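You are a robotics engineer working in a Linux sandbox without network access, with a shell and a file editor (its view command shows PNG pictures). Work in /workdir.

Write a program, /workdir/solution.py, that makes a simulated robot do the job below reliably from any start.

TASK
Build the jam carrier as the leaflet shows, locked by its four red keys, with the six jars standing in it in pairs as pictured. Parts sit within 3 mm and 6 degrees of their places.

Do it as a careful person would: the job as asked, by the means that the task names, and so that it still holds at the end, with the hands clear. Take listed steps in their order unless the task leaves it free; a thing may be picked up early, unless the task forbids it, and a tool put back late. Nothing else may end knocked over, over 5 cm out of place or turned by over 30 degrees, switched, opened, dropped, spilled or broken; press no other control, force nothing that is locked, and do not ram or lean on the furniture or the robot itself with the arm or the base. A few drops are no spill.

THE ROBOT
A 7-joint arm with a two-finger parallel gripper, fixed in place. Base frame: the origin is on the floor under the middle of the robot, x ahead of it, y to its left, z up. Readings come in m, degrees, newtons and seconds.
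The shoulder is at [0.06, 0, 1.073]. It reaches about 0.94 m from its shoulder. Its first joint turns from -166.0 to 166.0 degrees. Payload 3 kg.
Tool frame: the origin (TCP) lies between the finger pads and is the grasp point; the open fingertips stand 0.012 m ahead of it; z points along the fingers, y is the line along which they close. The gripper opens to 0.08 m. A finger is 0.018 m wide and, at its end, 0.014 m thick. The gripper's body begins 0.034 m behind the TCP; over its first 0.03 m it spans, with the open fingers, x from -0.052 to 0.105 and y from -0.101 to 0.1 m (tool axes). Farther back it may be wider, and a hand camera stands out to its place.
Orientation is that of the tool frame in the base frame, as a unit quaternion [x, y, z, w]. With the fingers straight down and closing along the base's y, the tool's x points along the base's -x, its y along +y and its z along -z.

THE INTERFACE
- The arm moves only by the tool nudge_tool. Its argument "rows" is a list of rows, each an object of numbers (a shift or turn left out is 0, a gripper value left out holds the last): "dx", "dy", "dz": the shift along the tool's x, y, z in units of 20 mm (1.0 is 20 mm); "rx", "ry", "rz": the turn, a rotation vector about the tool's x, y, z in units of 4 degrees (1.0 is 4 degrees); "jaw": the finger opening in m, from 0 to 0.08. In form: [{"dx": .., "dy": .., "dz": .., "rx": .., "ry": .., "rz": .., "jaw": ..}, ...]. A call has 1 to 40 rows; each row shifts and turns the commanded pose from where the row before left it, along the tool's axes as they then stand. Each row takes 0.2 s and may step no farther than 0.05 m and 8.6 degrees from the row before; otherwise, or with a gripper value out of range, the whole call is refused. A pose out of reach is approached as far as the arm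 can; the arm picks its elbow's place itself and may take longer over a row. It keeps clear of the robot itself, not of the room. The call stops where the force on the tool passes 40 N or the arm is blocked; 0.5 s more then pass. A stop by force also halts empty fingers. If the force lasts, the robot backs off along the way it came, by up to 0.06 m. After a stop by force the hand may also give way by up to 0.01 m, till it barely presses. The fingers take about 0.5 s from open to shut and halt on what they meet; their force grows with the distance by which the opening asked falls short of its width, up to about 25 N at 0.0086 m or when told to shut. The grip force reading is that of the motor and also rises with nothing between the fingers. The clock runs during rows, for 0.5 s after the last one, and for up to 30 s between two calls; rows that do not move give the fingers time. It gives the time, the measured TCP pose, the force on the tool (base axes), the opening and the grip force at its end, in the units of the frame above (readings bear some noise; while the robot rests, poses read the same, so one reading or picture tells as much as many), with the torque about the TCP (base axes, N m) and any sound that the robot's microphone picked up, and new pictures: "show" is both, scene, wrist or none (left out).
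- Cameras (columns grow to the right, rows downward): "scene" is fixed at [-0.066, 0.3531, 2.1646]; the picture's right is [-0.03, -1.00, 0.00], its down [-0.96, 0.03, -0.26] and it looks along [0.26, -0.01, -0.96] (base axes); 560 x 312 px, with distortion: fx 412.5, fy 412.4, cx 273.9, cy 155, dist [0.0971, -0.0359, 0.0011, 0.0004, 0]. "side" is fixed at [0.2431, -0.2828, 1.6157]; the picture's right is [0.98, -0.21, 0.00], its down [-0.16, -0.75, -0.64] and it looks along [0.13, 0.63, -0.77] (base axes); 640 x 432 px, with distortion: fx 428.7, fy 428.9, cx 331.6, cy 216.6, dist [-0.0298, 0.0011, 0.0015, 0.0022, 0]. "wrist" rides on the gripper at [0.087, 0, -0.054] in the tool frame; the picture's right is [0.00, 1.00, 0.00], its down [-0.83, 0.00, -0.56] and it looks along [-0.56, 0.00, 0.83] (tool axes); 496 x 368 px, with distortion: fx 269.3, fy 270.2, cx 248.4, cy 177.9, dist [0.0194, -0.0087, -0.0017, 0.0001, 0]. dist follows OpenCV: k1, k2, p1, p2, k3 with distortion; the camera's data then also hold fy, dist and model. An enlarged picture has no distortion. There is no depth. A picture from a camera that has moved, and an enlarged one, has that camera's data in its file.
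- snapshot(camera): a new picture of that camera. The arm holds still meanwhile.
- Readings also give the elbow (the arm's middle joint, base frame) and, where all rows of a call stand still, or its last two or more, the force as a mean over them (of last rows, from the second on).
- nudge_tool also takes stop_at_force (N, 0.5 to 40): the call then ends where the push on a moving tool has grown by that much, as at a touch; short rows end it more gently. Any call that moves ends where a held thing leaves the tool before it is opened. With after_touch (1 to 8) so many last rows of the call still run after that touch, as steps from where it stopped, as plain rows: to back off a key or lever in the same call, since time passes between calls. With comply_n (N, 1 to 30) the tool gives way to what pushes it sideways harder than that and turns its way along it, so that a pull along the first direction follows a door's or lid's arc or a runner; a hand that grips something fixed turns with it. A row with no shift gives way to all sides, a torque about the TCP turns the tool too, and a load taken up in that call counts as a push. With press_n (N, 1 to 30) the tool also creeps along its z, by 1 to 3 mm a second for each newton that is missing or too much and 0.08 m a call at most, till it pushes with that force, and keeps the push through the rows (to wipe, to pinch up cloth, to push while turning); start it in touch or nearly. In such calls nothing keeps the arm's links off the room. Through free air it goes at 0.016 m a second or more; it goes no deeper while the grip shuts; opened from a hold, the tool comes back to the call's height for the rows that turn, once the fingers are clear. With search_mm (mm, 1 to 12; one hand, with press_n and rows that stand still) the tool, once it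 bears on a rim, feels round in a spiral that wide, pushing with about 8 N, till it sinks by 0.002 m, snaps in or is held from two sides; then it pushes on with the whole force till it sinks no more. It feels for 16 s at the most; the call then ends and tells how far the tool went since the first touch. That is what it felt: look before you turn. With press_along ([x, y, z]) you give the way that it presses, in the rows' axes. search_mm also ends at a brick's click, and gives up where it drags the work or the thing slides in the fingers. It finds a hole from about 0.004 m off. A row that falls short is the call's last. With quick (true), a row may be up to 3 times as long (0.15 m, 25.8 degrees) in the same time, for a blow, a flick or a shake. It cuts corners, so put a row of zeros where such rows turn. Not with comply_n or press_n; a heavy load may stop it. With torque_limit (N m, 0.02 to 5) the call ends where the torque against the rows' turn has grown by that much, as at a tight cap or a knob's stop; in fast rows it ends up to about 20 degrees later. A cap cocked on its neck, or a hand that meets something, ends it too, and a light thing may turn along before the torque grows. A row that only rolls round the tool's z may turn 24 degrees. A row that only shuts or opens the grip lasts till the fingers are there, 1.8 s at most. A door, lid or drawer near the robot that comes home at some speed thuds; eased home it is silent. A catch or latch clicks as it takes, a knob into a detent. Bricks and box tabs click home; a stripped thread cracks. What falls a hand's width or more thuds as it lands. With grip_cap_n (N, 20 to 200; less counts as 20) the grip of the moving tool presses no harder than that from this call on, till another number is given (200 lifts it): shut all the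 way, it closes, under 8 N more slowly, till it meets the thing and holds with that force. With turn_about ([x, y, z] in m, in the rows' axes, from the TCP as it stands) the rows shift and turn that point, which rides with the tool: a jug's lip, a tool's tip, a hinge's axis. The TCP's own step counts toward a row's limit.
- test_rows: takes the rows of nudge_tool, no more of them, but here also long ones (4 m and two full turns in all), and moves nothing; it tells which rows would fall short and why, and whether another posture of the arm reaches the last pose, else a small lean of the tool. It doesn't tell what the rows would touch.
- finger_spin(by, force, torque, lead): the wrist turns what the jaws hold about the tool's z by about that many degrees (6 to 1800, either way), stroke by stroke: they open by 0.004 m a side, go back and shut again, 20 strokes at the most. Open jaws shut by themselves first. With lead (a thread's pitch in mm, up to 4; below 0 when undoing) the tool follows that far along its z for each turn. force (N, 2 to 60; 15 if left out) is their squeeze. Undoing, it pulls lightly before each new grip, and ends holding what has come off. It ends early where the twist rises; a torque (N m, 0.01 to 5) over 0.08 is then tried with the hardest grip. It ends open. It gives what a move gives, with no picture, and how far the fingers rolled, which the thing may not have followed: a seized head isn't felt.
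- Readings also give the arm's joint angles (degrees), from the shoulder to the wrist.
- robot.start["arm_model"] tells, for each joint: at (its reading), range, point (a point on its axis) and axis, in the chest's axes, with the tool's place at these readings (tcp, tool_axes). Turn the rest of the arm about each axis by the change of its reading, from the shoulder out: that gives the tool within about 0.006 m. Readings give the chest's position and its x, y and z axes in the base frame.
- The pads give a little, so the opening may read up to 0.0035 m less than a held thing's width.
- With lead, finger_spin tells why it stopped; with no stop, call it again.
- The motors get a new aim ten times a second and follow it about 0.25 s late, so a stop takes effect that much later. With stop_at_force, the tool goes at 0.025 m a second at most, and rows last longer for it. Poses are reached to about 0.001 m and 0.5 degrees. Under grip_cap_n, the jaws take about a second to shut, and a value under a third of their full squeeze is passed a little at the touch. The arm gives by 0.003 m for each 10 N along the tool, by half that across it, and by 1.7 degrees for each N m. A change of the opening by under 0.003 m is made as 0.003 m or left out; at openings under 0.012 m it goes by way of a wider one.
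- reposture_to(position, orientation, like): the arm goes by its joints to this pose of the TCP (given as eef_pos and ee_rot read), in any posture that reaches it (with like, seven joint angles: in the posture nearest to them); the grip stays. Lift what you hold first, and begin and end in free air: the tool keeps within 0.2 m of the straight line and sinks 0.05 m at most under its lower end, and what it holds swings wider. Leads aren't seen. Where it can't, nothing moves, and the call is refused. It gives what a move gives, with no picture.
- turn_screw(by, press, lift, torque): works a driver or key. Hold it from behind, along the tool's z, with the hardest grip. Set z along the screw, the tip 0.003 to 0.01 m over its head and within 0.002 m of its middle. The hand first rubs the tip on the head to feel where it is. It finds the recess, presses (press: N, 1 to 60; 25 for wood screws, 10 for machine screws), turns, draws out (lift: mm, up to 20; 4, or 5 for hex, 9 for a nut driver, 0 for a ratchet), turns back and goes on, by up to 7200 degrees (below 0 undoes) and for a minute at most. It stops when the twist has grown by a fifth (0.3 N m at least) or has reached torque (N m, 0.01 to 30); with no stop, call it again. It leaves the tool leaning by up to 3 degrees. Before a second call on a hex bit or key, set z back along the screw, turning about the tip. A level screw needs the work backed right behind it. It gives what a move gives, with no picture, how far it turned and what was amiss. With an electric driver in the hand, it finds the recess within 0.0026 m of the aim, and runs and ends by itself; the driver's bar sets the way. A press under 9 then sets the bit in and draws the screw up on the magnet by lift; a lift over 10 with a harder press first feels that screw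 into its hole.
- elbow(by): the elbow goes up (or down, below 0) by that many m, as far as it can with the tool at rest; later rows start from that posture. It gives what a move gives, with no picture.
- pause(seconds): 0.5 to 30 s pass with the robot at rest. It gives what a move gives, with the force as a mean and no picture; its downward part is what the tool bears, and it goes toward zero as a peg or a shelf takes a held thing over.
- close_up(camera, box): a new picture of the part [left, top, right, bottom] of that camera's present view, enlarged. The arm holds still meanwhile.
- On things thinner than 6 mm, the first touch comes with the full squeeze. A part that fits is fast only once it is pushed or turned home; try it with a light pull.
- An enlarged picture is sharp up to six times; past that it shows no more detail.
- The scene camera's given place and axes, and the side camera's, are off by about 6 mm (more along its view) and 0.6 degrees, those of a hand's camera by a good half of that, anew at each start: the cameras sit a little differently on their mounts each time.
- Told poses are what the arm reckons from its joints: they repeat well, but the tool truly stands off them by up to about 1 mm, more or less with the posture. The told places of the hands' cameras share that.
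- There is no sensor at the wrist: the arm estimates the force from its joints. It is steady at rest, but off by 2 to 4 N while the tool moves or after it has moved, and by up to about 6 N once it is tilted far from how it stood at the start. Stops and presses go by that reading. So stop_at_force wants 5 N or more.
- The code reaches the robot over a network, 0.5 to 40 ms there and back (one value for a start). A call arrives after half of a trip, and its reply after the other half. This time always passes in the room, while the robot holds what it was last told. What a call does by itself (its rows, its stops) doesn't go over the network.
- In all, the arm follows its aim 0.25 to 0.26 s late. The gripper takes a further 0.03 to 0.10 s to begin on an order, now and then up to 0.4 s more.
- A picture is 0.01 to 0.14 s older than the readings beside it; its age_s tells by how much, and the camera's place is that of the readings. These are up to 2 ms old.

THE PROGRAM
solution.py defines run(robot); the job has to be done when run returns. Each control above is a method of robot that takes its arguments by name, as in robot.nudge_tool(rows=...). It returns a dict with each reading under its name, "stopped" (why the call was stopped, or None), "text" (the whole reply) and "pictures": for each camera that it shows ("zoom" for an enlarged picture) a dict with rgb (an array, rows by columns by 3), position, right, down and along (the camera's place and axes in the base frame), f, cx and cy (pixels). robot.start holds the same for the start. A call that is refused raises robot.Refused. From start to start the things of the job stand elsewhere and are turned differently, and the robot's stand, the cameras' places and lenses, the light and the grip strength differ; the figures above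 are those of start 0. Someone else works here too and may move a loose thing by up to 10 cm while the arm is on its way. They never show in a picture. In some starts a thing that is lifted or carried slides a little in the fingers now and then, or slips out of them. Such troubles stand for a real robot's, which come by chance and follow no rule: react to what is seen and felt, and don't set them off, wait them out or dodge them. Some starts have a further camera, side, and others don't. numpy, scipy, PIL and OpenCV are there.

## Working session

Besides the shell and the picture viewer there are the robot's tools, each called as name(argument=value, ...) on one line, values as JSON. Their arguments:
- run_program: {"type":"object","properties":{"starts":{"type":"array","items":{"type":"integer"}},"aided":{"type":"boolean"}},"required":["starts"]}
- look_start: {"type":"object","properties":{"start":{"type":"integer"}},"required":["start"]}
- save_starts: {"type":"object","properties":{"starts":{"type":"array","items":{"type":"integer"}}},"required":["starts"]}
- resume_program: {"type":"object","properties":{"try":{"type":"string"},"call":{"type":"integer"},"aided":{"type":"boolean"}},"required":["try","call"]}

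Start 0 reads:
clock: 0.0
eef_pos: [0.0625, 0.3807, 1.0509]
ee_rot: [0.003, 1.0, 0.002, -0.004]
wrist_force: [0.0, 0.0, 0.0]
ft_torque: [0.0, 0.0, 0.0]
finger_gap: 0.0801
finger_force: 0.1
joint angles: [72.2, -29.6, 16.6, 150.1, 9.9, 58.7, 81.8]
elbow: [0.0109, -0.076, 1.3868]
chest position: [0.0, -0.0001, 1.0731]
chest axes: [[1.0, -0.0002, 0.0], [0.0002, 1.0, 0.0], [0.0, 0.0, 1.0]]
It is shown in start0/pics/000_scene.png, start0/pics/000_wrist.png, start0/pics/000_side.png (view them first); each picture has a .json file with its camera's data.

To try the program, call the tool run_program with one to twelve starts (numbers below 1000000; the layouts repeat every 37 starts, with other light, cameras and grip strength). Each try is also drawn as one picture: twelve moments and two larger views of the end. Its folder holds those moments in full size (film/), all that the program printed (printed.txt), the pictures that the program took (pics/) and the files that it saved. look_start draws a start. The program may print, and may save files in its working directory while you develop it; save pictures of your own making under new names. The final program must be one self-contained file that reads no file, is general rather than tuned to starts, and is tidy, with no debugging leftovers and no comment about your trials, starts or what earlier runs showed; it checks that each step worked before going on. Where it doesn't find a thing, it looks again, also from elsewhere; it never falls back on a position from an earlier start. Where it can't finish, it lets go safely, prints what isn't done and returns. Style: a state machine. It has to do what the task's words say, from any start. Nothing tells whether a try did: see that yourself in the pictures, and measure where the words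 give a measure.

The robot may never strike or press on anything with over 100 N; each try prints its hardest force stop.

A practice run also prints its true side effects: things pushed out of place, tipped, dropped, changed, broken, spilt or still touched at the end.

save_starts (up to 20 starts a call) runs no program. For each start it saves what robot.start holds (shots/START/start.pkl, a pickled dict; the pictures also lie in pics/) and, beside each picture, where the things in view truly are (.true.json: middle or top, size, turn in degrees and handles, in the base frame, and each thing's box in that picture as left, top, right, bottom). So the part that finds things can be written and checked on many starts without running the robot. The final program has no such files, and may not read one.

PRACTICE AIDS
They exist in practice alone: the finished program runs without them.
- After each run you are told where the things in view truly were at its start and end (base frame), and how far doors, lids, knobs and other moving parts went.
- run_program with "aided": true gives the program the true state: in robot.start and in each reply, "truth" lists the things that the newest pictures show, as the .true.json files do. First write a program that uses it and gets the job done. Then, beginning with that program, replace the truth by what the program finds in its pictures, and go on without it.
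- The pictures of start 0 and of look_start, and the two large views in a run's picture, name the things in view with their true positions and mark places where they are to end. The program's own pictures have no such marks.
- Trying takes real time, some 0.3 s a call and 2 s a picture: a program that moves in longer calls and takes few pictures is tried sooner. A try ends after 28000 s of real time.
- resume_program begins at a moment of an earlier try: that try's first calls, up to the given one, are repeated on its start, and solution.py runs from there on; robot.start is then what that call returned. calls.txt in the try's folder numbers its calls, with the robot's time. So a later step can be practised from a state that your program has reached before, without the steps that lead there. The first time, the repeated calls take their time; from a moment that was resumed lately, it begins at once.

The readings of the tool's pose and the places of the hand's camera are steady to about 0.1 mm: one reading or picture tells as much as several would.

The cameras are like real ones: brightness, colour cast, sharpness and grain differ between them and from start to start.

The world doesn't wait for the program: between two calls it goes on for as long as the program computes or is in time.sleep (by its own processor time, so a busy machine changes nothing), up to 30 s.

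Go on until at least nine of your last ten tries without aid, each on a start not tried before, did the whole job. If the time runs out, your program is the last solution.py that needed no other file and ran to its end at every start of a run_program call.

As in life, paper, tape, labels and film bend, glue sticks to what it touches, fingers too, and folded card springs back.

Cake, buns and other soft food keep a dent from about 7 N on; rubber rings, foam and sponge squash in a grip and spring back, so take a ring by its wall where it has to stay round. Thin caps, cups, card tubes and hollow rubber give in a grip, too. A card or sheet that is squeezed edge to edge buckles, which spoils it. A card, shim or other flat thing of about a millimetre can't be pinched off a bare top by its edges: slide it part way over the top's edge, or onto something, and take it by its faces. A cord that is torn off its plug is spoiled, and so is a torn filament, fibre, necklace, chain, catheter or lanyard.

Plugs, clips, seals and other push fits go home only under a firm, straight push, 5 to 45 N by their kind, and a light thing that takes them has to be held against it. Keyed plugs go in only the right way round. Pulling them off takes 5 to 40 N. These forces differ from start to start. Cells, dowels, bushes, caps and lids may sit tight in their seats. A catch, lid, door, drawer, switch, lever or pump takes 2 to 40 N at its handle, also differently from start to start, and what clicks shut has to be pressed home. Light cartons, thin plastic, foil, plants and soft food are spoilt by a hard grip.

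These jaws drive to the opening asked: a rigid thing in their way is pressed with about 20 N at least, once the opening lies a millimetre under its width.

```bash
cd /workdir; ls -laR . | head -50; cat start0/pics/*.json; nproc; free -g; python3 -c "import cv2, scipy, numpy; print(cv2.__version__, scipy.__version__, numpy.__version__)"; pip list 2>/dev/null
```

```text
.:
total 16
drwxr-xr-x  4 agent agent 4096 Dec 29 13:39 .
drwxr-xr-x 22 root  root  4096 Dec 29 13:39 ..
drwxr-xr-x  2 agent agent 4096 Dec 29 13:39 pics
drwxr-xr-x  3 agent agent 4096 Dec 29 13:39 start0

./pics:
total 8
drwxr-xr-x 2 agent agent 4096 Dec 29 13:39 .
drwxr-xr-x 4 agent agent 4096 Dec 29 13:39 ..

./start0:
total 12
drwxr-xr-x 3 agent agent 4096 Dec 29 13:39 .
drwxr-xr-x 4 agent agent 4096 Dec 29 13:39 ..
drwxr-xr-x 2 agent agent 4096 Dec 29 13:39 pics

./start0/pics:
total 1024
drwxr-xr-x 2 agent agent   4096 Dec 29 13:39 .
drwxr-xr-x 3 agent agent   4096 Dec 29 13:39 ..
-rw-r--r-- 1 agent agent    273 Jan  1  1970 000_scene.json
-rw-r--r-- 1 agent agent 295616 Jan  1  1970 000_scene.png
-rw-r--r-- 1 agent agent    276 Jan  1  1970 000_side.json
-rw-r--r-- 1 agent agent 426137 Jan  1  1970 000_side.png
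-rw-r--r-- 1 agent agent    272 Jan  1  1970 000_wrist.json
-rw-r--r-- 1 agent agent 297525 Jan  1  1970 000_wrist.png
{"position": [-0.066, 0.3531, 2.1646], "right": [-0.032, -0.9995, 0.0], "down": [-0.9645, 0.0309, -0.2621], "along": [0.262, -0.0084, -0.965], "f": 412.5, "cx": 273.9, "cy": 155.0, "fy": 412.4, "dist": [0.0971, -0.0359, 0.0011, 0.0004, 0], "model": "radial", "age_s": 0.08}{"position": [0.2431, -0.2828, 1.6157], "right": [0.9785, -0.2061, 0.0], "down": [-0.158, -0.7499, -0.6424], "along": [0.1324, 0.6286, -0.7664], "f": 428.7, "cx": 331.6, "cy": 216.6, "fy": 428.9, "dist": [-0.0298, 0.0011, 0.0015, 0.0022, 0], "model": "radial", "age_s": 0.108}{"position": [-0.0242, 0.3812, 1.1053], "right": [0.0051, 1.0, 0.004], "down": [0.8311, -0.0064, 0.556], "along": [0.556, 0.0004, -0.8311], "f": 269.3, "cx": 248.4, "cy": 177.9, "fy": 270.2, "dist": [0.0194, -0.0087, -0.0017, 0.0001, 0], "model": "radial", "age_s": 0.046}2
               total        used        free      shared  buff/cache   available
Mem:               3           0           3           0           0           3
Swap:              0           0           0
4.12.0 1.16.1 2.3.5
```

View /workdir/start0/pics/000_scene.png

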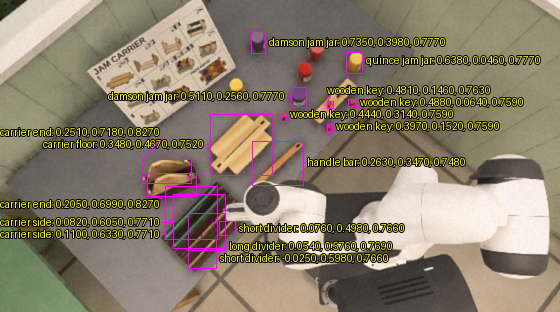

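View /workdir/start0/pics/000_wrist.png

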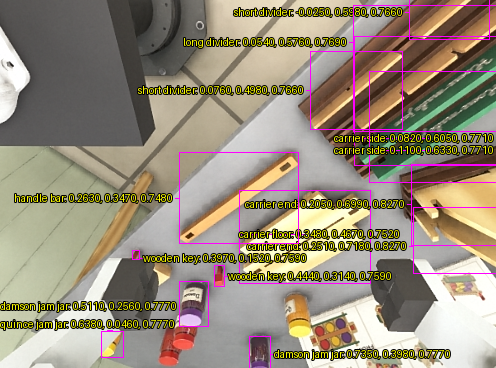

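View /workdir/start0/pics/000_side.png

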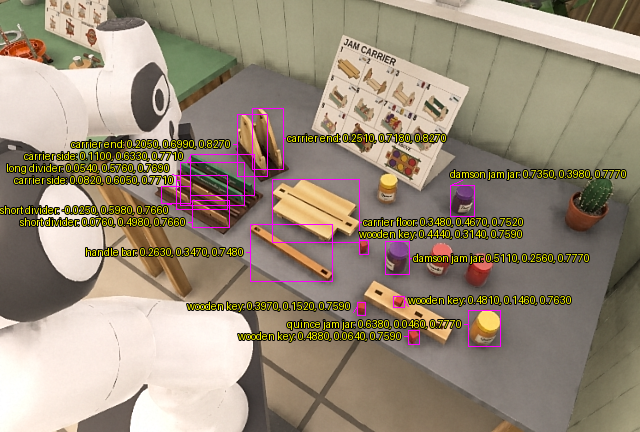

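save_starts(starts=[0,1,2,3,4,5,6,7,8,9,10,11,12,13,14,15,16,17,18,19])

```text
shots/0: start.pkl, pics/000_scene.true.json, pics/000_wrist.true.json, pics/000_side.true.json
shots/1: start.pkl, pics/000_scene.true.json, pics/000_wrist.true.json, pics/000_side.true.json
shots/2: start.pkl, pics/000_scene.true.json, pics/000_wrist.true.json, pics/000_side.true.json
shots/3: start.pkl, pics/000_scene.true.json, pics/000_wrist.true.json, pics/000_side.true.json
shots/4: start.pkl, pics/000_scene.true.json, pics/000_wrist.true.json, pics/000_side.true.json
shots/5: start.pkl, pics/000_scene.true.json, pics/000_wrist.true.json, pics/000_side.true.json
shots/6: start.pkl, pics/000_scene.true.json, pics/000_wrist.true.json, pics/000_side.true.json
shots/7: start.pkl, pics/000_scene.true.json, pics/000_wrist.true.json, pics/000_side.true.json
shots/8: start.pkl, pics/000_scene.true.json, pics/000_wrist.true.json, pics/000_side.true.json
shots/9: start.pkl, pics/000_scene.true.json, pics/000_wrist.true.json, pics/000_side.true.json
shots/10: start.pkl, pics/000_scene.true.json, pics/000_wrist.true.json, pics/000_side.true.json
shots/11: start.pkl, pics/000_scene.true.json, pics/000_wrist.true.json, pics/000_side.true.json
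shots/12: start.pkl, pics/000_scene.true.json, pics/000_wrist.true.json, pics/000_side.true.json
shots/13: start.pkl, pics/000_scene.true.json, pics/000_wrist.true.json, pics/000_side.true.json
shots/14: start.pkl, pics/000_scene.true.json, pics/000_wrist.true.json, pics/000_side.true.json
shots/15: start.pkl, pics/000_scene.true.json, pics/000_wrist.true.json, pics/000_side.true.json
shots/16: start.pkl, pics/000_scene.true.json, pics/000_wrist.true.json, pics/000_side.true.json
shots/17: start.pkl, pics/000_scene.true.json, pics/000_wrist.true.json, pics/000_side.true.json
shots/18: start.pkl, pics/000_scene.true.json, pics/000_wrist.true.json, pics/000_side.true.json
shots/19: start.pkl, pics/000_scene.true.json, pics/000_wrist.true.json, pics/000_side.true.json
```

```bash
cd /workdir; cat > solution.py <<'EOF'
import numpy as np
from PIL import Image
def run(robot):
    print({k:(v if k not in('pictures',) else list(v)) for k,v in robot.start.items()})
    print([a for a in dir(robot)])
    def cu(cam, box, name):
        r = robot.close_up(camera=cam, box=box)
        p = r['pictures']['zoom']
        print(name, {k:v for k,v in p.items() if k!='rgb'}, p['rgb'].shape, r['text'])
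        Image.fromarray(p['rgb']).save(name+'.png')
    cu('side',[305,30,475,195],'leaf')
    cu('side',[320,45,400,115],'leaf_a')
    cu('side',[385,65,470,140],'leaf_b')
    cu('side',[310,95,395,170],'leaf_c')
    cu('side',[365,115,450,190],'leaf_d')
    cu('side',[150,100,300,240],'racks')
    cu('side',[240,170,380,290],'floor')
    cu('side',[340,220,510,360],'keys')
    cu('scene',[85,0,240,130],'sleaf')
EOF
```

```text
(no output)
```

run_program(starts=[0], aided=true)

```text
start 0: the program ran to its end; ended at 1 s after 9 calls; force stops 0; side effects: none; picture: runs/002_start0/film.png
truly, at the start (base frame, m): carrier floor middle [0.348, 0.467, 0.752], turned -45.0 degrees; carrier end middle [0.205, 0.699, 0.827], turned -68.0 degrees; carrier side middle [0.082, 0.605, 0.771], turned -45.0 degrees; short divider middle [-0.025, 0.598, 0.766], turned -45.0 degrees; carrier end middle [0.251, 0.718, 0.827], turned -68.0 degrees; carrier side middle [0.11, 0.633, 0.771], turned -45.0 degrees; short divider middle [0.076, 0.498, 0.766], turned -45.0 degrees; long divider middle [0.054, 0.576, 0.769], turned -45.0 degrees; handle bar middle [0.263, 0.347, 0.748], turned 132.0 degrees; wooden key middle [0.444, 0.314, 0.759], turned -170.0 degrees; wooden key middle [0.481, 0.146, 0.763], turned -45.0 degrees; wooden key middle [0.397, 0.152, 0.759], turned 159.0 degrees; wooden key middle [0.488, 0.064, 0.759], turned 104.0 degrees; damson jam jar middle [0.735, 0.398, 0.777], turned 13.0 degrees; damson jam jar middle [0.511, 0.256, 0.777], turned -85.0 degrees; quince jam jar middle [0.638, 0.046, 0.777], turned -9.0 degrees
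truly, at the end (base frame, m): carrier floor middle [0.348, 0.467, 0.752], turned -45.0 degrees; carrier end middle [0.205, 0.699, 0.827], turned -68.0 degrees; carrier side middle [0.082, 0.605, 0.771], turned -45.0 degrees; short divider middle [-0.025, 0.598, 0.766], turned -45.0 degrees; carrier end middle [0.251, 0.718, 0.827], turned -68.0 degrees; carrier side middle [0.11, 0.633, 0.771], turned -45.0 degrees; short divider middle [0.076, 0.498, 0.766], turned -45.0 degrees; long divider middle [0.054, 0.576, 0.769], turned -45.0 degrees; handle bar middle [0.263, 0.347, 0.748], turned 132.0 degrees; wooden key middle [0.444, 0.314, 0.759], turned -170.0 degrees; wooden key middle [0.481, 0.146, 0.763], turned -45.0 degrees; wooden key middle [0.397, 0.152, 0.759], turned 159.0 degrees; wooden key middle [0.488, 0.064, 0.759], turned 104.0 degrees; damson jam jar middle [0.735, 0.398, 0.777], turned 13.0 degrees; damson jam jar middle [0.511, 0.256, 0.777], turned -85.0 degrees; quince jam jar middle [0.638, 0.046, 0.777], turned -9.0 degrees
1} (435, 640, 3) 2.61 times; it has an f, cx and cy of its own
leaf_a {'position': array([ 0.2431, -0.2828,  1.6157]), 'right': array([ 0.9785, -0.2061,  0.    ]), 'down': array([-0.158 , -0.7499, -0.6424]), 'along': array([ 0.1324,  0.6286, -0.7664]), 'f': 2632.6, 'cx': 145.6, 'cy': 1060.2, 'age_s': 0.107} (435, 640, 3) 6.14 times; it has an f, cx and cy of its own
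leaf_b {'position': array([ 0.2431, -0.2828,  1.6157]), 'right': array([ 0.9785, -0.2061,  0.    ]), 'down': array([-0.158 , -0.7499, -0.6424]), 'along': array([ 0.1324,  0.6286, -0.7664]), 'f': 2456.9, 'cx': -231.7, 'cy': 874.7, 'age_s': 0.087} (435, 640, 3) 5.73 times; it has an f, cx and cy of its own
leaf_c {'position': array([ 0.2431, -0.2828,  1.6157]), 'right': array([ 0.9785, -0.2061,  0.    ]), 'down': array([-0.158 , -0.7499, -0.6424]), 'along': array([ 0.1324,  0.6286, -0.7664]), 'f': 2473.7, 'cx': 199.4, 'cy': 704.2, 'age_s': 0.123} (435, 640, 3) 5.77 times; it has an f, cx and cy of its own
leaf_d {'position': array([ 0.2431, -0.2828,  1.6157]), 'right': array([ 0.9785, -0.2061,  0.    ]), 'down': array([-0.158 , -0.7499, -0.6424]), 'along': array([ 0.1324,  0.6286, -0.7664]), 'f': 2476.5, 'cx': -119.5, 'cy': 588.9, 'age_s': 0.093} (435, 640, 3) 5.78 times; it has an f, cx and cy of its own
racks {'position': array([ 0.2431, -0.2828,  1.6157]), 'right': array([ 0.9785, -0.2061,  0.    ]), 'down': array([-0.158 , -0.7499, -0.6424]), 'along': array([ 0.1324,  0.6286, -0.7664]), 'f': 1319.5, 'cx': 651.3, 'cy': 362.9, 'age_s': 0.119} (435, 640, 3) 3.08 times; it has an f, cx and cy of its own
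floor {'position': array([ 0.2431, -0.2828,  1.6157]), 'right': array([ 0.9785, -0.2061,  0.    ]), 'down': array([-0.158 , -0.7499, -0.6424]), 'along': array([ 0.1324,  0.6286, -0.7664]), 'f': 1551.4, 'cx': 398.5, 'cy': 169.0, 'age_s': 0.088} (435, 640, 3) 3.62 times; it has an f, cx and cy of its own
keys {'position': array([ 0.2431, -0.2828,  1.6157]), 'right': array([ 0.9785, -0.2061,  0.    ]), 'down': array([-0.158 , -0.7499, -0.6424]), 'along': array([ 0.1324,  0.6286, -0.7664]), 'f': 1325.9, 'cx': 29.9, 'cy': -10.2, 'age_s': 0.088} (435, 640, 3) 3.09 times; it has an f, cx and cy of its own
sleaf {'position': array([-0.066 ,  0.3531,  2.1646]), 'right': array([-0.032 , -0.9995,  0.    ]), 'down': array([-0.9645,  0.0309, -0.2621]), 'along': array([ 0.262 , -0.0084, -0.965 ]), 'f': 1001.0, 'cx': 545.8, 'cy': 371.6, 'age_s': 0.116} (312, 560, 3) 2.43 times; it has an f, cx and cy of its own
```

```bash
cd /workdir; ls -R runs | head -60; head -c 9000 runs/002_start0/printed.txt; echo; cat shots/0/pics/000_side.true.json
```

```text
runs:
002_start0

runs/002_start0:
calls.txt
film
film.png
floor.png
keys.png
leaf.png
leaf_a.png
leaf_b.png
leaf_c.png
leaf_d.png
pics
printed.txt
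racks.png
sleaf.png
solution.py

runs/002_start0/film:
00_0s.png
01_0s.png
02_0s.png
03_0s.png
04_0s.png
05_0s.png
06_1s.png
07_1s.png
08_1s.png
09_1s.png
10_1s.png
11_1s.png

runs/002_start0/pics:
000_scene.json
000_scene.png
000_side.json
000_side.png
000_wrist.json
000_wrist.png
001_zoom.json
001_zoom.png
002_zoom.json
002_zoom.png
003_zoom.json
003_zoom.png
004_zoom.json
004_zoom.png
005_zoom.json
005_zoom.png
006_zoom.json
006_zoom.png
007_zoom.json
007_zoom.png
008_zoom.json
008_zoom.png
009_zoom.json
009_zoom.png
{'stopped': None, 'text': 'clock: 0.0\neef_pos: [0.0625, 0.3807, 1.0509]\nee_rot: [0.003, 1.0, 0.002, -0.004]\nwrist_force: [0.0, 0.0, 0.0]\nft_torque: [0.0, 0.0, 0.0]\nfinger_gap: 0.0801\nfinger_force: 0.1\njoint angles: [72.2, -29.6, 16.6, 150.1, 9.9, 58.7, 81.8]\nelbow: [0.0109, -0.076, 1.3868]\nchest position: [0.0, -0.0001, 1.0731]\nchest axes: [[1.0, -0.0002, 0.0], [0.0002, 1.0, 0.0], [0.0, 0.0, 1.0]]', 'clock': 0.0, 'eef_pos': [0.0625, 0.3807, 1.0509], 'ee_rot': [0.003, 1.0, 0.002, -0.004], 'wrist_force': [0.0, 0.0, 0.0], 'ft_torque': [0.0, 0.0, 0.0], 'finger_gap': 0.0801, 'finger_force': 0.1, 'joint angles': [72.2, -29.6, 16.6, 150.1, 9.9, 58.7, 81.8], 'elbow': [0.0109, -0.076, 1.3868], 'chest position': [0.0, -0.0001, 1.0731], 'chest axes': [[1.0, -0.0002, 0.0], [0.0002, 1.0, 0.0], [0.0, 0.0, 1.0]], 'truth': [{'name': 'carrier floor', 'centre': [0.348, 0.467, 0.752], 'size': [0.254, 0.136, 0.024], 'yaw': -45.0, 'tilt': 0, 'foot_top_z': [0.74, 0.764]}, {'name': 'carrier end', 'centre': [0.205, 0.699, 0.827], 'size': [0.156, 0.01, 0.159], 'yaw': -68.0, 'tilt': 0, 'foot_top_z': [0.748, 0.907]}, {'name': 'carrier side', 'centre': [0.082, 0.605, 0.771], 'size': [0.226, 0.008, 0.046], 'yaw': -45.0, 'tilt': 0, 'foot_top_z': [0.748, 0.794]}, {'name': 'short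 divider', 'centre': [-0.025, 0.598, 0.766], 'size': [0.118, 0.004, 0.036], 'yaw': -45.0, 'tilt': 0, 'foot_top_z': [0.748, 0.784]}, {'name': 'carrier end', 'centre': [0.251, 0.718, 0.827], 'size': [0.156, 0.01, 0.159], 'yaw': -68.0, 'tilt': 0, 'foot_top_z': [0.748, 0.907]}, {'name': 'carrier side', 'centre': [0.11, 0.633, 0.771], 'size': [0.226, 0.008, 0.046], 'yaw': -45.0, 'tilt': 0, 'foot_top_z': [0.748, 0.794]}, {'name': 'short divider', 'centre': [0.076, 0.498, 0.766], 'size': [0.118, 0.004, 0.036], 'yaw': -45.0, 'tilt': 0, 'foot_top_z': [0.748, 0.784]}, {'name': 'long divider', 'centre': [0.054, 0.576, 0.769], 'size': [0.178, 0.004, 0.042], 'yaw': -45.0, 'tilt': 0, 'foot_top_z': [0.748, 0.79]}, {'name': 'handle bar', 'centre': [0.263, 0.347, 0.748], 'size': [0.254, 0.02, 0.016], 'yaw': 132.0, 'tilt': 0, 'foot_top_z': [0.74, 0.756]}, {'name': 'wooden key', 'centre': [0.444, 0.314, 0.759], 'size': [0.016, 0.016, 0.038], 'yaw': -170.0, 'tilt': 0, 'foot_top_z': [0.74, 0.778]}, {'name': 'wooden key', 'centre': [0.481, 0.146, 0.763], 'size': [0.016, 0.016, 0.038], 'yaw': -45.0, 'tilt': 0, 'foot_top_z': [0.744, 0.782]}, {'name': 'wooden key', 'centre': [0.397, 0.152, 0.759], 'size': [0.016, 0.016, 0.038], 'yaw': 159.0, 'tilt': 0, 'foot_top_z': [0.74, 0.778]}, {'name': 'wooden key', 'centre': [0.488, 0.064, 0.759], 'size': [0.016, 0.016, 0.038], 'yaw': 104.0, 'tilt': 0, 'foot_top_z': [0.74, 0.778]}, {'name': 'damson jam jar', 'centre': [0.735, 0.398, 0.777], 'size': [0.052, 0.052, 0.074], 'yaw': 13.0, 'tilt': 0, 'foot_top_z': [0.74, 0.814]}, {'name': 'damson jam jar', 'centre': [0.511, 0.256, 0.777], 'size': [0.052, 0.052, 0.074], 'yaw': -85.0, 'tilt': 0, 'foot_top_z': [0.74, 0.814]}, {'name': 'quince jam jar', 'centre': [0.638, 0.046, 0.777], 'size': [0.052, 0.052, 0.074],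 'yaw': -9.0, 'tilt': 0, 'foot_top_z': [0.74, 0.814]}], 'pictures': ['scene', 'wrist', 'side'], 'arm_model': {'at': [72.16, -29.58, 16.56, 150.07, 9.94, 58.68, 81.77], 'range': [[-164.0, 164.0], [-99.0, 99.0], [-164.0, 164.0], [6.0, 174.0], [-164.0, 164.0], [-33.0, 179.0], [-209.0, 119.0]], 'point': [[0.06, 0.0, 0.0], [0.06, 0.0, 0.0], [0.0122, -0.1485, 0.2748], [0.0109, -0.0758, 0.3139], [0.0508, 0.293, 0.1847], [0.0508, 0.293, 0.1847], [0.0631, 0.3804, 0.0779]], 'axis': [[0.0, 0.0, 1.0], [-0.9519, 0.3063, 0.0], [-0.1512, -0.4699, 0.8697], [-0.9884, 0.0576, -0.1407], [0.123, 0.8467, -0.5177], [-0.989, 0.148, 0.007], [-0.0066, 0.0034, -1.0]], 'slides': [False, False, False, False, False, False, False], 'tcp': [0.0624, 0.3807, -0.0221], 'tool_axes': [[-1.0, 0.005, 0.0066], [0.005, 1.0, 0.0034], [-0.0066, 0.0034, -1.0]]}}
['Refused', '__class__', '__delattr__', '__dict__', '__dir__', '__doc__', '__eq__', '__firstlineno__', '__format__', '__ge__', '__getattr__', '__getattribute__', '__getstate__', '__gt__', '__hash__', '__init__', '__init_subclass__', '__le__', '__lt__', '__module__', '__ne__', '__new__', '__reduce__', '__reduce_ex__', '__repr__', '__setattr__', '__sizeof__', '__static_attributes__', '__str__', '__subclasshook__', '__weakref__', '_answer', '_n', 'start']
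leaf {'position': array([ 0.2431, -0.2828,  1.6157]), 'right': array([ 0.9785, -0.2061,  0.    ]), 'down': array([-0.158 , -0.7499, -0.6424]), 'along': array([ 0.1324,  0.6286, -0.7664]), 'f': 1119.0, 'cx': 166.6, 'cy': 491.6, 'age_s': 0.071} (435, 640, 3) 2.61 times; it has an f, cx and cy of its own
leaf_a {'position': array([ 0.2431, -0.2828,  1.6157]), 'right': array([ 0.9785, -0.2061,  0.    ]), 'down': array([-0.158 , -0.7499, -0.6424]), 'along': array([ 0.1324,  0.6286, -0.7664]), 'f': 2632.6, 'cx': 145.6, 'cy': 1060.2, 'age_s': 0.107} (435, 640, 3) 6.14 times; it has an f, cx and cy of its own
leaf_b {'position': array([ 0.2431, -0.2828,  1.6157]), 'right': array([ 0.9785, -0.2061,  0.    ]), 'down': array([-0.158 , -0.7499, -0.6424]), 'along': array([ 0.1324,  0.6286, -0.7664]), 'f': 2456.9, 'cx': -231.7, 'cy': 874.7, 'age_s': 0.087} (435, 640, 3) 5.73 times; it has an f, cx and cy of its own
leaf_c {'position': array([ 0.2431, -0.2828,  1.6157]), 'right': array([ 0.9785, -0.2061,  0.    ]), 'down': array([-0.158 , -0.7499, -0.6424]), 'along': array([ 0.1324,  0.6286, -0.7664]), 'f': 2473.7, 'cx': 199.4, 'cy': 704.2, 'age_s': 0.123} (435, 640, 3) 5.77 times; it has an f, cx and cy of its own
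leaf_d {'position': array([ 0.2431, -0.2828,  1.6157]), 'right': array([ 0.9785, -0.2061,  0.    ]), 'down': array([-0.158 , -0.7499, -0.6424]), 'along': array([ 0.1324,  0.6286, -0.7664]), 'f': 2476.5, 'cx': -119.5, 'cy': 588.9, 'age_s': 0.093} (435, 640, 3) 5.78 times; it has an f, cx and cy of its own
racks {'position': array([ 0.2431, -0.2828,  1.6157]), 'right': array([ 0.9785, -0.2061,  0.    ]), 'down': array([-0.158 , -0.7499, -0.6424]), 'along': array([ 0.1324,  0.6286, -0.7664]), 'f': 1319.5, 'cx': 651.3, 'cy': 362.9, 'age_s': 0.119} (435, 640, 3) 3.08 times; it has an f, cx and cy of its own
floor {'position': array([ 0.2431, -0.2828,  1.6157]), 'right': array([ 0.9785, -0.2061,  0.    ]), 'down': array([-0.158 , -0.7499, -0.6424]), 'along': array([ 0.1324,  0.6286, -0.7664]), 'f': 1551.4, 'cx': 398.5, 'cy': 169.0, 'age_s': 0.088} (435, 640, 3) 3.62 times; it has an f, cx and cy of its own
keys {'position': array([ 0.2431, -0.2828,  1.6157]), 'right': array([ 0.9785, -0.2061,  0.    ]), 'down': array([-0.158 , -0.7499, -0.6424]), 'along': array([ 0.1324,  0.6286, -0.7664]), 'f': 1325.9, 'cx': 29.9, 'cy': -10.2, 'age_s': 0.088} (435, 640, 3) 3.09 times; it has an f, cx and cy of its own
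sleaf {'position': array([-0.066 ,  0.3531,  2.1646]), 'right': array([-0.032 , -0.9995,  0.    ]), 'down': array([-0.9645,  0.0309, -0.2621]), 'along': array([ 0.262 , -0.0084, -0.965 ]), 'f': 1001.0, 'cx': 545.8, 'cy': 371.6, 'age_s': 0.116} (312, 560, 3) 2.43 times; it has an f, cx and cy of its own

{"time_s": 0.0, "things": [{"name": "carrier floor", "centre": [0.348, 0.467, 0.752], "size": [0.254, 0.136, 0.024], "yaw": -45.0, "tilt": 0, "foot_top_z": [0.74, 0.764], "box": [272, 179, 359, 242]}, {"name": "carrier end", "centre": [0.205, 0.699, 0.827], "size": [0.156, 0.01, 0.159], "yaw": -68.0, "tilt": 0, "foot_top_z": [0.748, 0.907], "box": [237, 114, 267, 176]}, {"name": "carrier side", "centre": [0.082, 0.605, 0.771], "size": [0.226, 0.008, 0.046], "yaw": -45.0, "tilt": 0, "foot_top_z": [0.748, 0.794], "box": [180, 162, 244, 205]}, {"name": "short divider", "centre": [-0.025, 0.598, 0.766], "size": [0.118, 0.004, 0.036], "yaw": -45.0, "tilt": 0, "foot_top_z": [0.748, 0.784], "box": [161, 186, 190, 203]}, {"name": "carrier end", "centre": [0.251, 0.718, 0.827], "size": [0.156, 0.01, 0.159], "yaw": -68.0, "tilt": 0, "foot_top_z": [0.748, 0.907], "box": [252, 108, 283, 169]}, {"name": "carrier side", "centre": [0.11, 0.633, 0.771], "size": [0.226, 0.008, 0.046], "yaw": -45.0, "tilt": 0, "foot_top_z": [0.748, 0.794], "box": [190, 154, 254, 195]}, {"name": "short divider", "centre": [0.076, 0.498, 0.766], "size": [0.118, 0.004, 0.036], "yaw": -45.0, "tilt": 0, "foot_top_z": [0.748, 0.784], "box": [192, 200, 229, 227]}, {"name": "long divider", "centre": [0.054, 0.576, 0.769], "size": [0.178, 0.004, 0.042], "yaw": -45.0, "tilt": 0, "foot_top_z": [0.748, 0.79], "box": [176, 175, 227, 209]}, {"name": "handle bar", "centre": [0.263, 0.347, 0.748], "size": [0.254, 0.02, 0.016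], "yaw": 132.0, "tilt": 0, "foot_top_z": [0.74, 0.756], "box": [250, 224, 332, 281]}, {"name": "wooden key", "centre": [0.444, 0.314, 0.759], "size": [0.016, 0.016, 0.038], "yaw": -170.0, "tilt": 0, "foot_top_z": [0.74, 0.778], "box": [359, 240, 368, 254]}, {"name": "wooden key", "centre": [0.481, 0.146, 0.763], "size": [0.016, 0.016, 0.038], "yaw": -45.0, "tilt": 0, "foot_top_z": [0.744, 0.782], "box": [393, 296, 404, 307]}, {"name": "wooden key", "centre": [0.397, 0.152, 0.759], "size": [0.016, 0.016, 0.038], "yaw": 159.0, "tilt": 0, "foot_top_z": [0.74, 0.778], "box": [357, 302, 365, 315]}, {"name": "wooden key", "centre": [0.488, 0.064, 0.759], "size": [0.016, 0.016, 0.038], "yaw": 104.0, "tilt": 0, "foot_top_z": [0.74, 0.778], "box": [408, 330, 419, 344]}, {"name": "damson jam jar", "centre": [0.735, 0.398, 0.777], "size": [0.052, 0.052, 0.074], "yaw": 13.0, "tilt": 0, "foot_top_z": [0.74, 0.814], "box": [450, 185, 474, 216]}, {"name": "damson jam jar", "centre": [0.511, 0.256, 0.777], "size": [0.052, 0.052, 0.074], "yaw": -85.0, "tilt": 0, "foot_top_z": [0.74, 0.814], "box": [385, 241, 409, 274]}, {"name": "quince jam jar", "centre": [0.638, 0.046, 0.777], "size": [0.052, 0.052, 0.074], "yaw": -9.0, "tilt": 0, "foot_top_z": [0.74, 0.814], "box": [468, 310, 500, 346]}]}
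```

View /workdir/runs/002_start0/film.png

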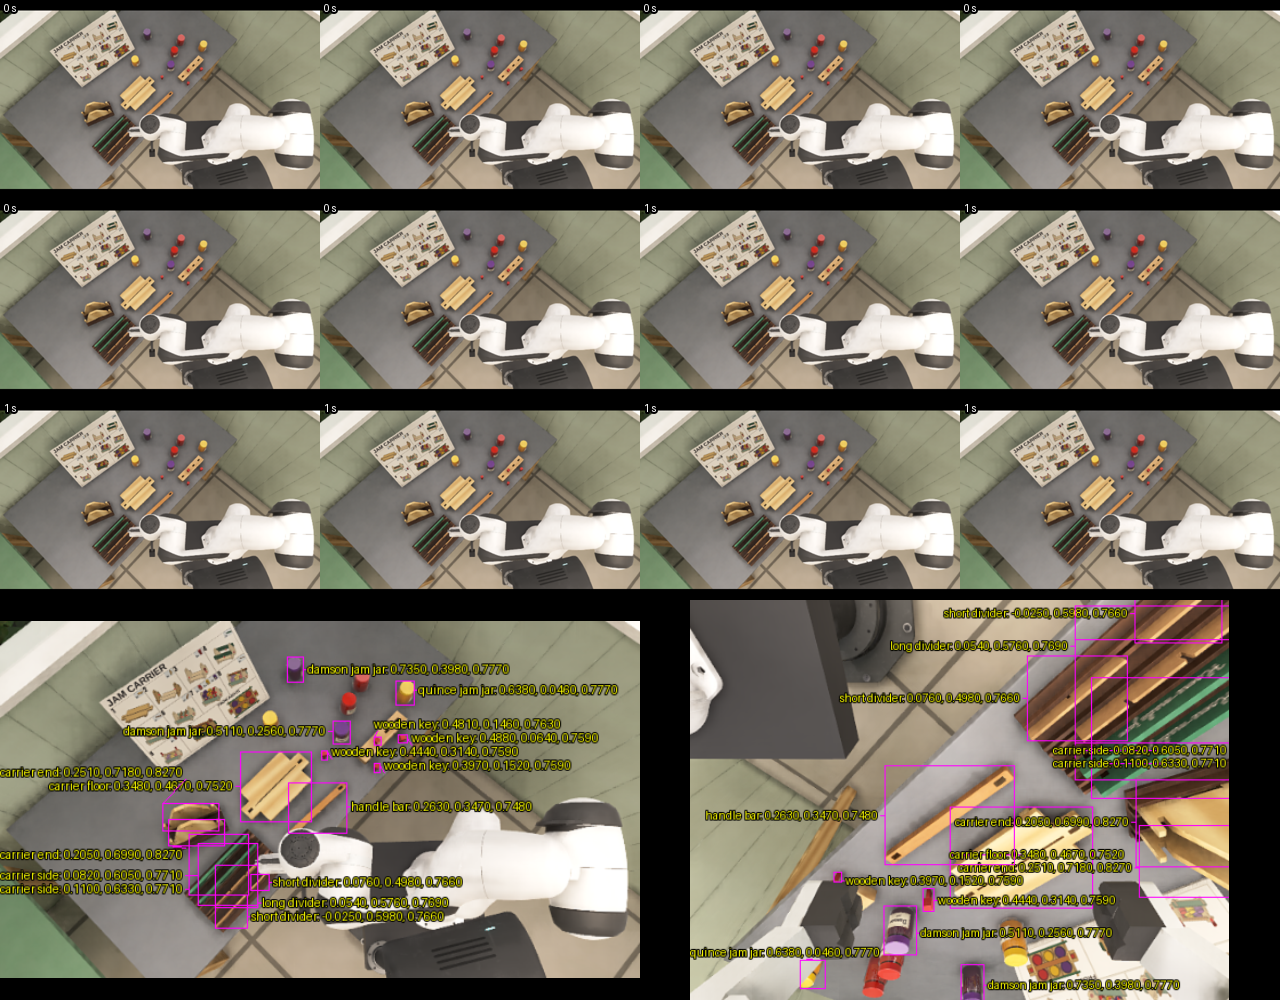

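View /workdir/runs/002_start0/leaf.png

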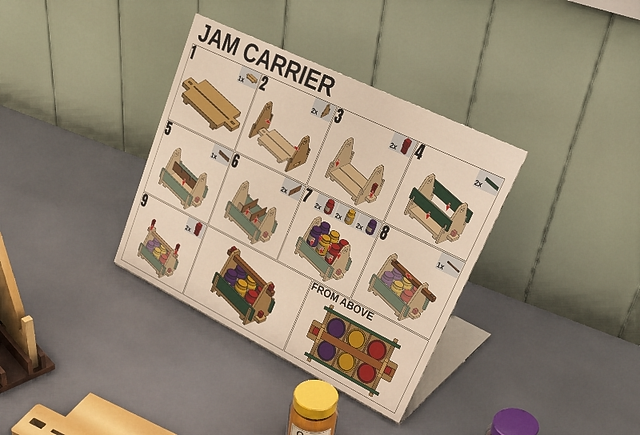

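```bash
cd /workdir/runs/002_start0; python3 -c "
from PIL import Image
def mont(names,out,cols=2):
    ims=[Image.open(n+'.png') for n in names]
    w=max(i.width for i in ims);h=max(i.height for i in ims)
    M=Image.new('RGB',(w*cols,h*((len(ims)+cols-1)//cols)))
    for k,i in enumerate(ims): M.paste(i,((k%cols)*w,(k//cols)*h))
    M.save(out)
mont(['leaf_a','leaf_b','leaf_c','leaf_d'],'/tmp/m1.png')
mont(['racks','floor','keys','sleaf'],'/tmp/m2.png')
"
```

```text
(no output)
```

View /tmp/m1.png

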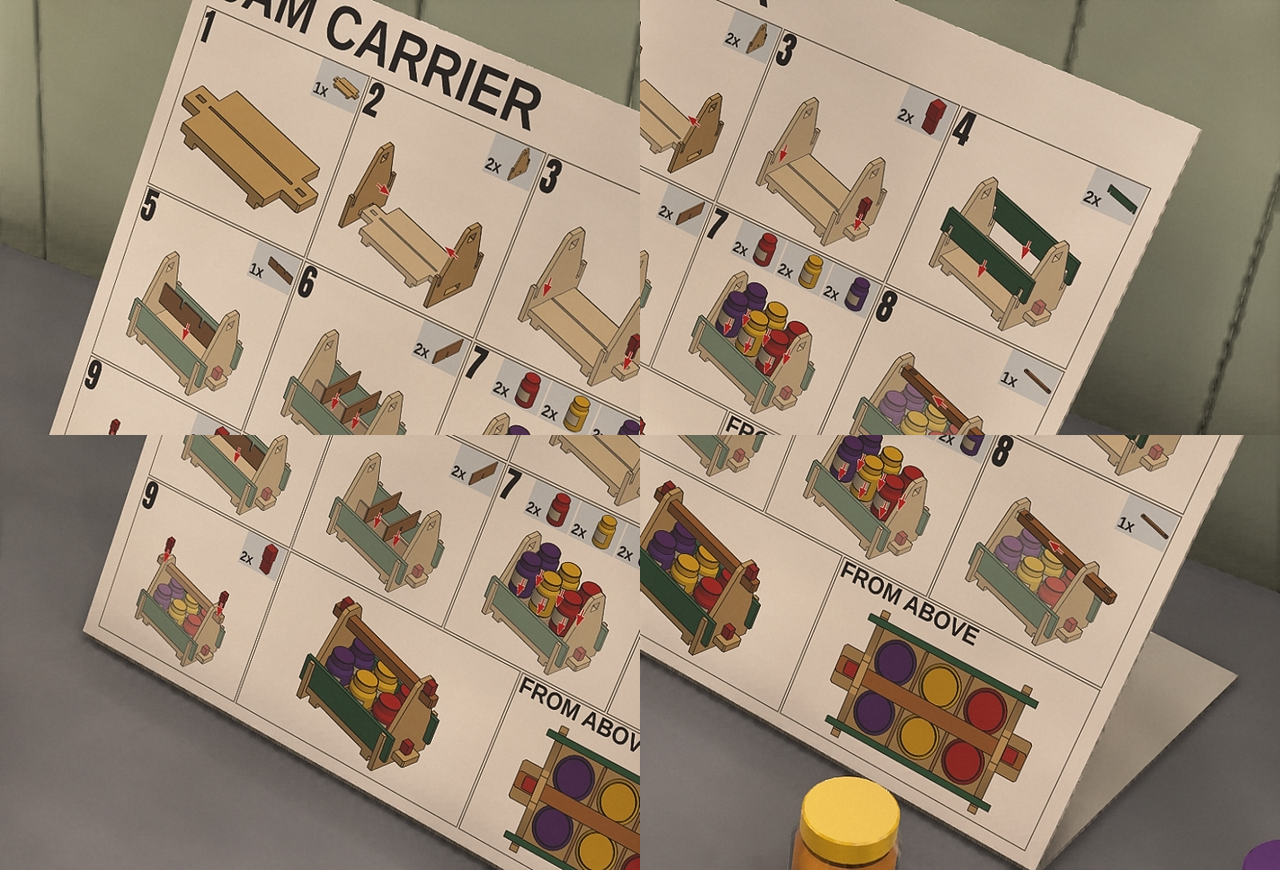

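View /tmp/m2.png

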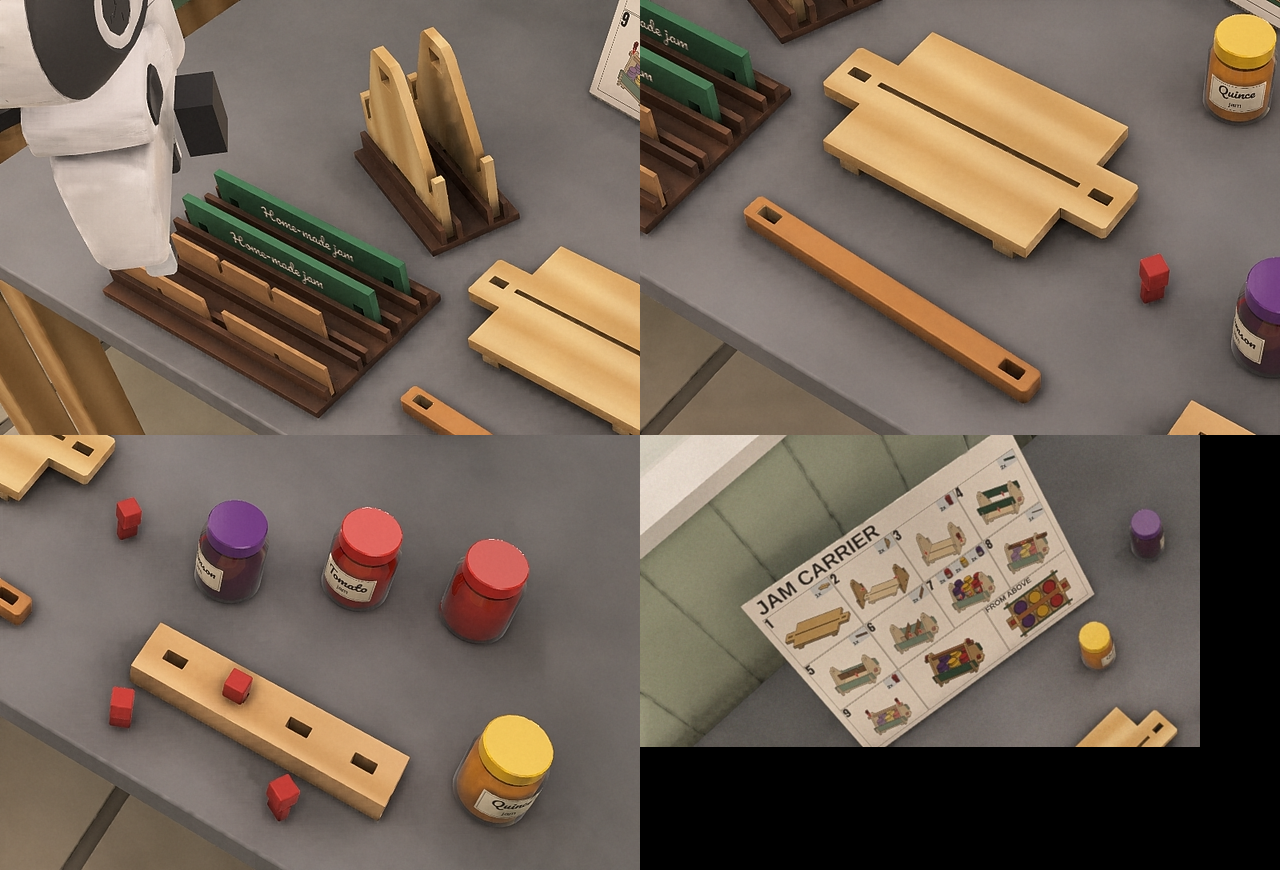

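```bash
cd /workdir; mkdir -p tools; cat > tools/mont.py <<'EOF'
import sys
from PIL import Image, ImageDraw
def mont(paths,out,cols=2,scale=1.0,labels=None):
    ims=[Image.open(n).convert('RGB') if isinstance(n,str) else Image.fromarray(n) for n in paths]
    if scale!=1: ims=[i.resize((int(i.width*scale),int(i.height*scale)),Image.LANCZOS) for i in ims]
    w=max(i.width for i in ims);h=max(i.height for i in ims)
    M=Image.new('RGB',(w*cols,h*((len(ims)+cols-1)//cols)))
    d=ImageDraw.Draw(M)
    for k,i in enumerate(ims):
        M.paste(i,((k%cols)*w,(k//cols)*h))
        lab=labels[k] if labels else (paths[k][-28:] if isinstance(paths[k],str) else str(k))
        d.text(((k%cols)*w+3,(k//cols)*h+3),lab,fill=(255,255,0))
    M.save(out)
if __name__=='__main__':
    mont(sys.argv[4:],sys.argv[1],int(sys.argv[2]),float(sys.argv[3]))
EOF
ls shots/1 shots/1/pics; python3 tools/mont.py /tmp/m1.png 3 1 $(for i in 1 2 3 4 5 6 7 8 9 10 11 12; do echo shots/$i/pics/000_scene.png; done)
python3 - <<'EOF'
import pickle,json,glob
for s in range(20):
    d=pickle.load(open(f'/workdir/shots/{s}/start.pkl','rb'))
    print(s,list(d['pictures']),d['eef_pos'],d['ee_rot'],d['joint angles'],d['chest position'],d['pictures']['scene']['position'],d['pictures']['scene']['rgb'].shape, d['pictures']['scene']['f'],d['pictures']['wrist']['f'],d['pictures']['wrist']['rgb'].shape)
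EOF
```

```text
shots/1:
pics
start.pkl

shots/1/pics:
000_scene.json
000_scene.png
000_scene.true.json
000_side.json
000_side.png
000_side.true.json
000_wrist.json
000_wrist.png
000_wrist.true.json
0 ['scene', 'wrist', 'side'] [0.0625, 0.3807, 1.0509] [0.003, 1.0, 0.002, -0.004] [72.2, -29.6, 16.6, 150.1, 9.9, 58.7, 81.8] [0.0, -0.0001, 1.0731] [-0.066   0.3531  2.1646] (312, 560, 3) 412.5 269.3 (368, 496, 3)
1 ['scene', 'wrist', 'side'] [0.0759, 0.4752, 1.085] [0.0, 1.0, 0.0, 0.0] [64.0, -14.1, 22.7, 130.9, 6.1, 62.2, 83.3] [-0.0001, 0.0001, 1.073] [0.4207 0.195  1.8807] (312, 560, 3) 252.8 269.3 (368, 496, 3)
2 ['scene', 'wrist', 'side'] [0.4131, -0.2747, 1.0685] [-0.001, 1.0, -0.001, 0.001] [13.6, -25.8, -47.6, 136.8, -21.2, 62.8, -21.1] [0.0002, -0.0, 1.073] [ 0.0979 -0.1523  2.2044] (312, 560, 3) 412.5 269.3 (368, 496, 3)
3 ['scene', 'wrist', 'side'] [0.4017, 0.0852, 1.0803] [0.0, 1.0, 0.0, 0.0] [13.7, -35.8, 0.3, 151.2, 0.2, 64.6, 13.8] [-0.0001, 0.0, 1.073] [0.2698 0.11   1.8646] (312, 560, 3) 316.8 269.3 (368, 496, 3)
4 ['scene', 'wrist', 'side'] [0.3752, 0.3393, 1.0336] [0.0, 1.0, 0.0, 0.0] [46.8, -11.9, 0.3, 137.8, 0.1, 54.1, 47.1] [0.0001, 0.0, 1.073] [0.2174 0.1137 2.1715] (312, 560, 3) 412.5 269.3 (368, 496, 3)
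5 ['scene', 'wrist', 'side'] [0.3394, 0.3464, 1.0793] [-0.001, 1.0, 0.0, 0.0] [50.9, -18.0, 0.2, 136.8, 0.0, 61.2, 51.0] [-0.0002, -0.0001, 1.0727] [ 0.3889 -0.0431  2.205 ] (312, 560, 3) 342.5 269.3 (368, 496, 3)
6 ['scene', 'wrist', 'side'] [0.155, 0.418, 1.0418] [0.001, 1.0, 0.0, 0.0] [75.7, -18.5, 1.4, 143.1, 0.5, 55.4, 76.8] [-0.0, -0.0, 1.0727] [0.0211 0.0865 2.1666] (312, 560, 3) 412.5 269.3 (368, 496, 3)
7 ['scene', 'wrist', 'side'] [0.3848, 0.3167, 1.0578] [0.0, 1.0, 0.0, 0.0] [44.2, -15.2, 0.1, 137.4, 0.0, 57.8, 44.3] [-0.0, 0.0001, 1.073] [0.1931 0.208  1.8829] (312, 560, 3) 332.2 269.3 (368, 496, 3)
8 ['scene', 'wrist', 'side'] [0.4488, -0.0099, 1.0118] [0.001, 1.0, 0.0, 0.0] [0.0, -23.4, -1.4, 152.3, -0.7, 51.1, -0.8] [0.0001, 0.0001, 1.0731] [0.1263 0.3121 1.9353] (312, 560, 3) 280.4 269.3 (368, 496, 3)
9 ['scene', 'wrist', 'side'] [0.2351, 0.3853, 1.0959] [0.001, 1.0, -0.001, -0.001] [64.8, -22.7, 0.7, 138.5, 0.3, 64.3, 65.4] [-0.0001, -0.0, 1.0729] [0.309  0.2182 1.9302] (312, 560, 3) 263.5 269.3 (368, 496, 3)
10 ['scene', 'wrist', 'side'] [0.399, 0.3925, 1.0285] [0.0, 1.0, 0.0, 0.001] [48.6, -2.2, 0.7, 127.8, 0.0, 54.3, 49.2] [0.0001, 0.0001, 1.0731] [0.0605 0.224  2.1825] (312, 560, 3) 412.5 269.3 (368, 496, 3)
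11 ['scene', 'wrist', 'side'] [0.4964, 0.0984, 1.03] [0.0, 1.0, 0.0, 0.0] [12.7, -14.3, 0.1, 140.9, 0.0, 53.5, 12.7] [-0.0, -0.0, 1.0729] [0.0553 0.406  1.8924] (312, 560, 3) 292.2 269.3 (368, 496, 3)
12 ['scene', 'wrist', 'side'] [0.5049, 0.0307, 1.0413] [0.0, 1.0, 0.0, 0.0] [2.6, -15.4, 1.3, 140.2, 0.4, 55.3, 3.6] [-0.0001, -0.0001, 1.073] [0.3838 0.1807 1.876 ] (312, 560, 3) 337.2 269.3 (368, 496, 3)
13 ['scene', 'wrist', 'side'] [0.4201, 0.3363, 1.0686] [0.0, 1.0, 0.0, 0.0] [43.0, -9.1, 0.0, 129.4, 0.0, 59.8, 43.1] [-0.0, -0.0001, 1.0729] [ 0.35   -0.1335  2.1455] (312, 560, 3) 373.2 269.3 (368, 496, 3)
14 ['scene', 'wrist', 'side'] [0.127, 0.5133, 1.0506] [0.0, 1.0, 0.0, 0.0] [79.2, -3.8, 3.3, 126.3, 0.3, 57.5, 82.4] [-0.0, 0.0, 1.073] [0.2114 0.1924 1.8903] (312, 560, 3) 367.7 269.3 (368, 496, 3)
15 ['scene', 'wrist', 'side'] [0.4347, 0.2156, 1.019] [0.0, 1.0, 0.001, 0.0] [28.8, -16.0, 1.1, 144.4, 0.5, 51.6, 29.6] [0.0001, 0.0001, 1.0728] [0.609  0.093  1.8743] (312, 560, 3) 216.3 269.3 (368, 496, 3)
16 ['scene', 'wrist', 'side'] [0.4808, 0.0633, 0.987] [0.0, 1.0, 0.0, 0.0] [8.4, -14.1, 0.1, 147.8, 0.1, 46.4, 8.4] [0.0001, -0.0002, 1.0729] [0.1096 0.5049 1.8364] (312, 560, 3) 317.2 269.3 (368, 496, 3)
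17 ['scene', 'wrist', 'side'] [0.4368, 0.2108, 1.0866] [0.0, 1.0, 0.0, 0.0] [12.4, -21.6, 15.6, 138.2, 6.3, 62.8, 24.0] [0.0001, -0.0002, 1.0729] [0.3294 0.5576 1.8851] (312, 560, 3) 217.0 269.3 (368, 496, 3)
18 ['scene', 'wrist', 'side'] [0.3856, -0.2948, 1.0341] [0.0, 1.0, 0.0, 0.0] [7.3, -23.8, -47.5, 141.3, -20.8, 57.1, -26.0] [-0.0002, -0.0, 1.073] [0.3025 0.2504 1.8292] (312, 560, 3) 334.4 269.3 (368, 496, 3)
19 ['scene', 'wrist', 'side'] [0.4851, 0.0247, 1.045] [-0.001, 1.0, -0.001, 0.0] [2.4, -19.3, 0.9, 143.4, 0.3, 55.9, 3.0] [0.0, -0.0002, 1.0729] [0.1123 0.3008 1.8135] (312, 560, 3) 343.4 269.3 (368, 496, 3)
```

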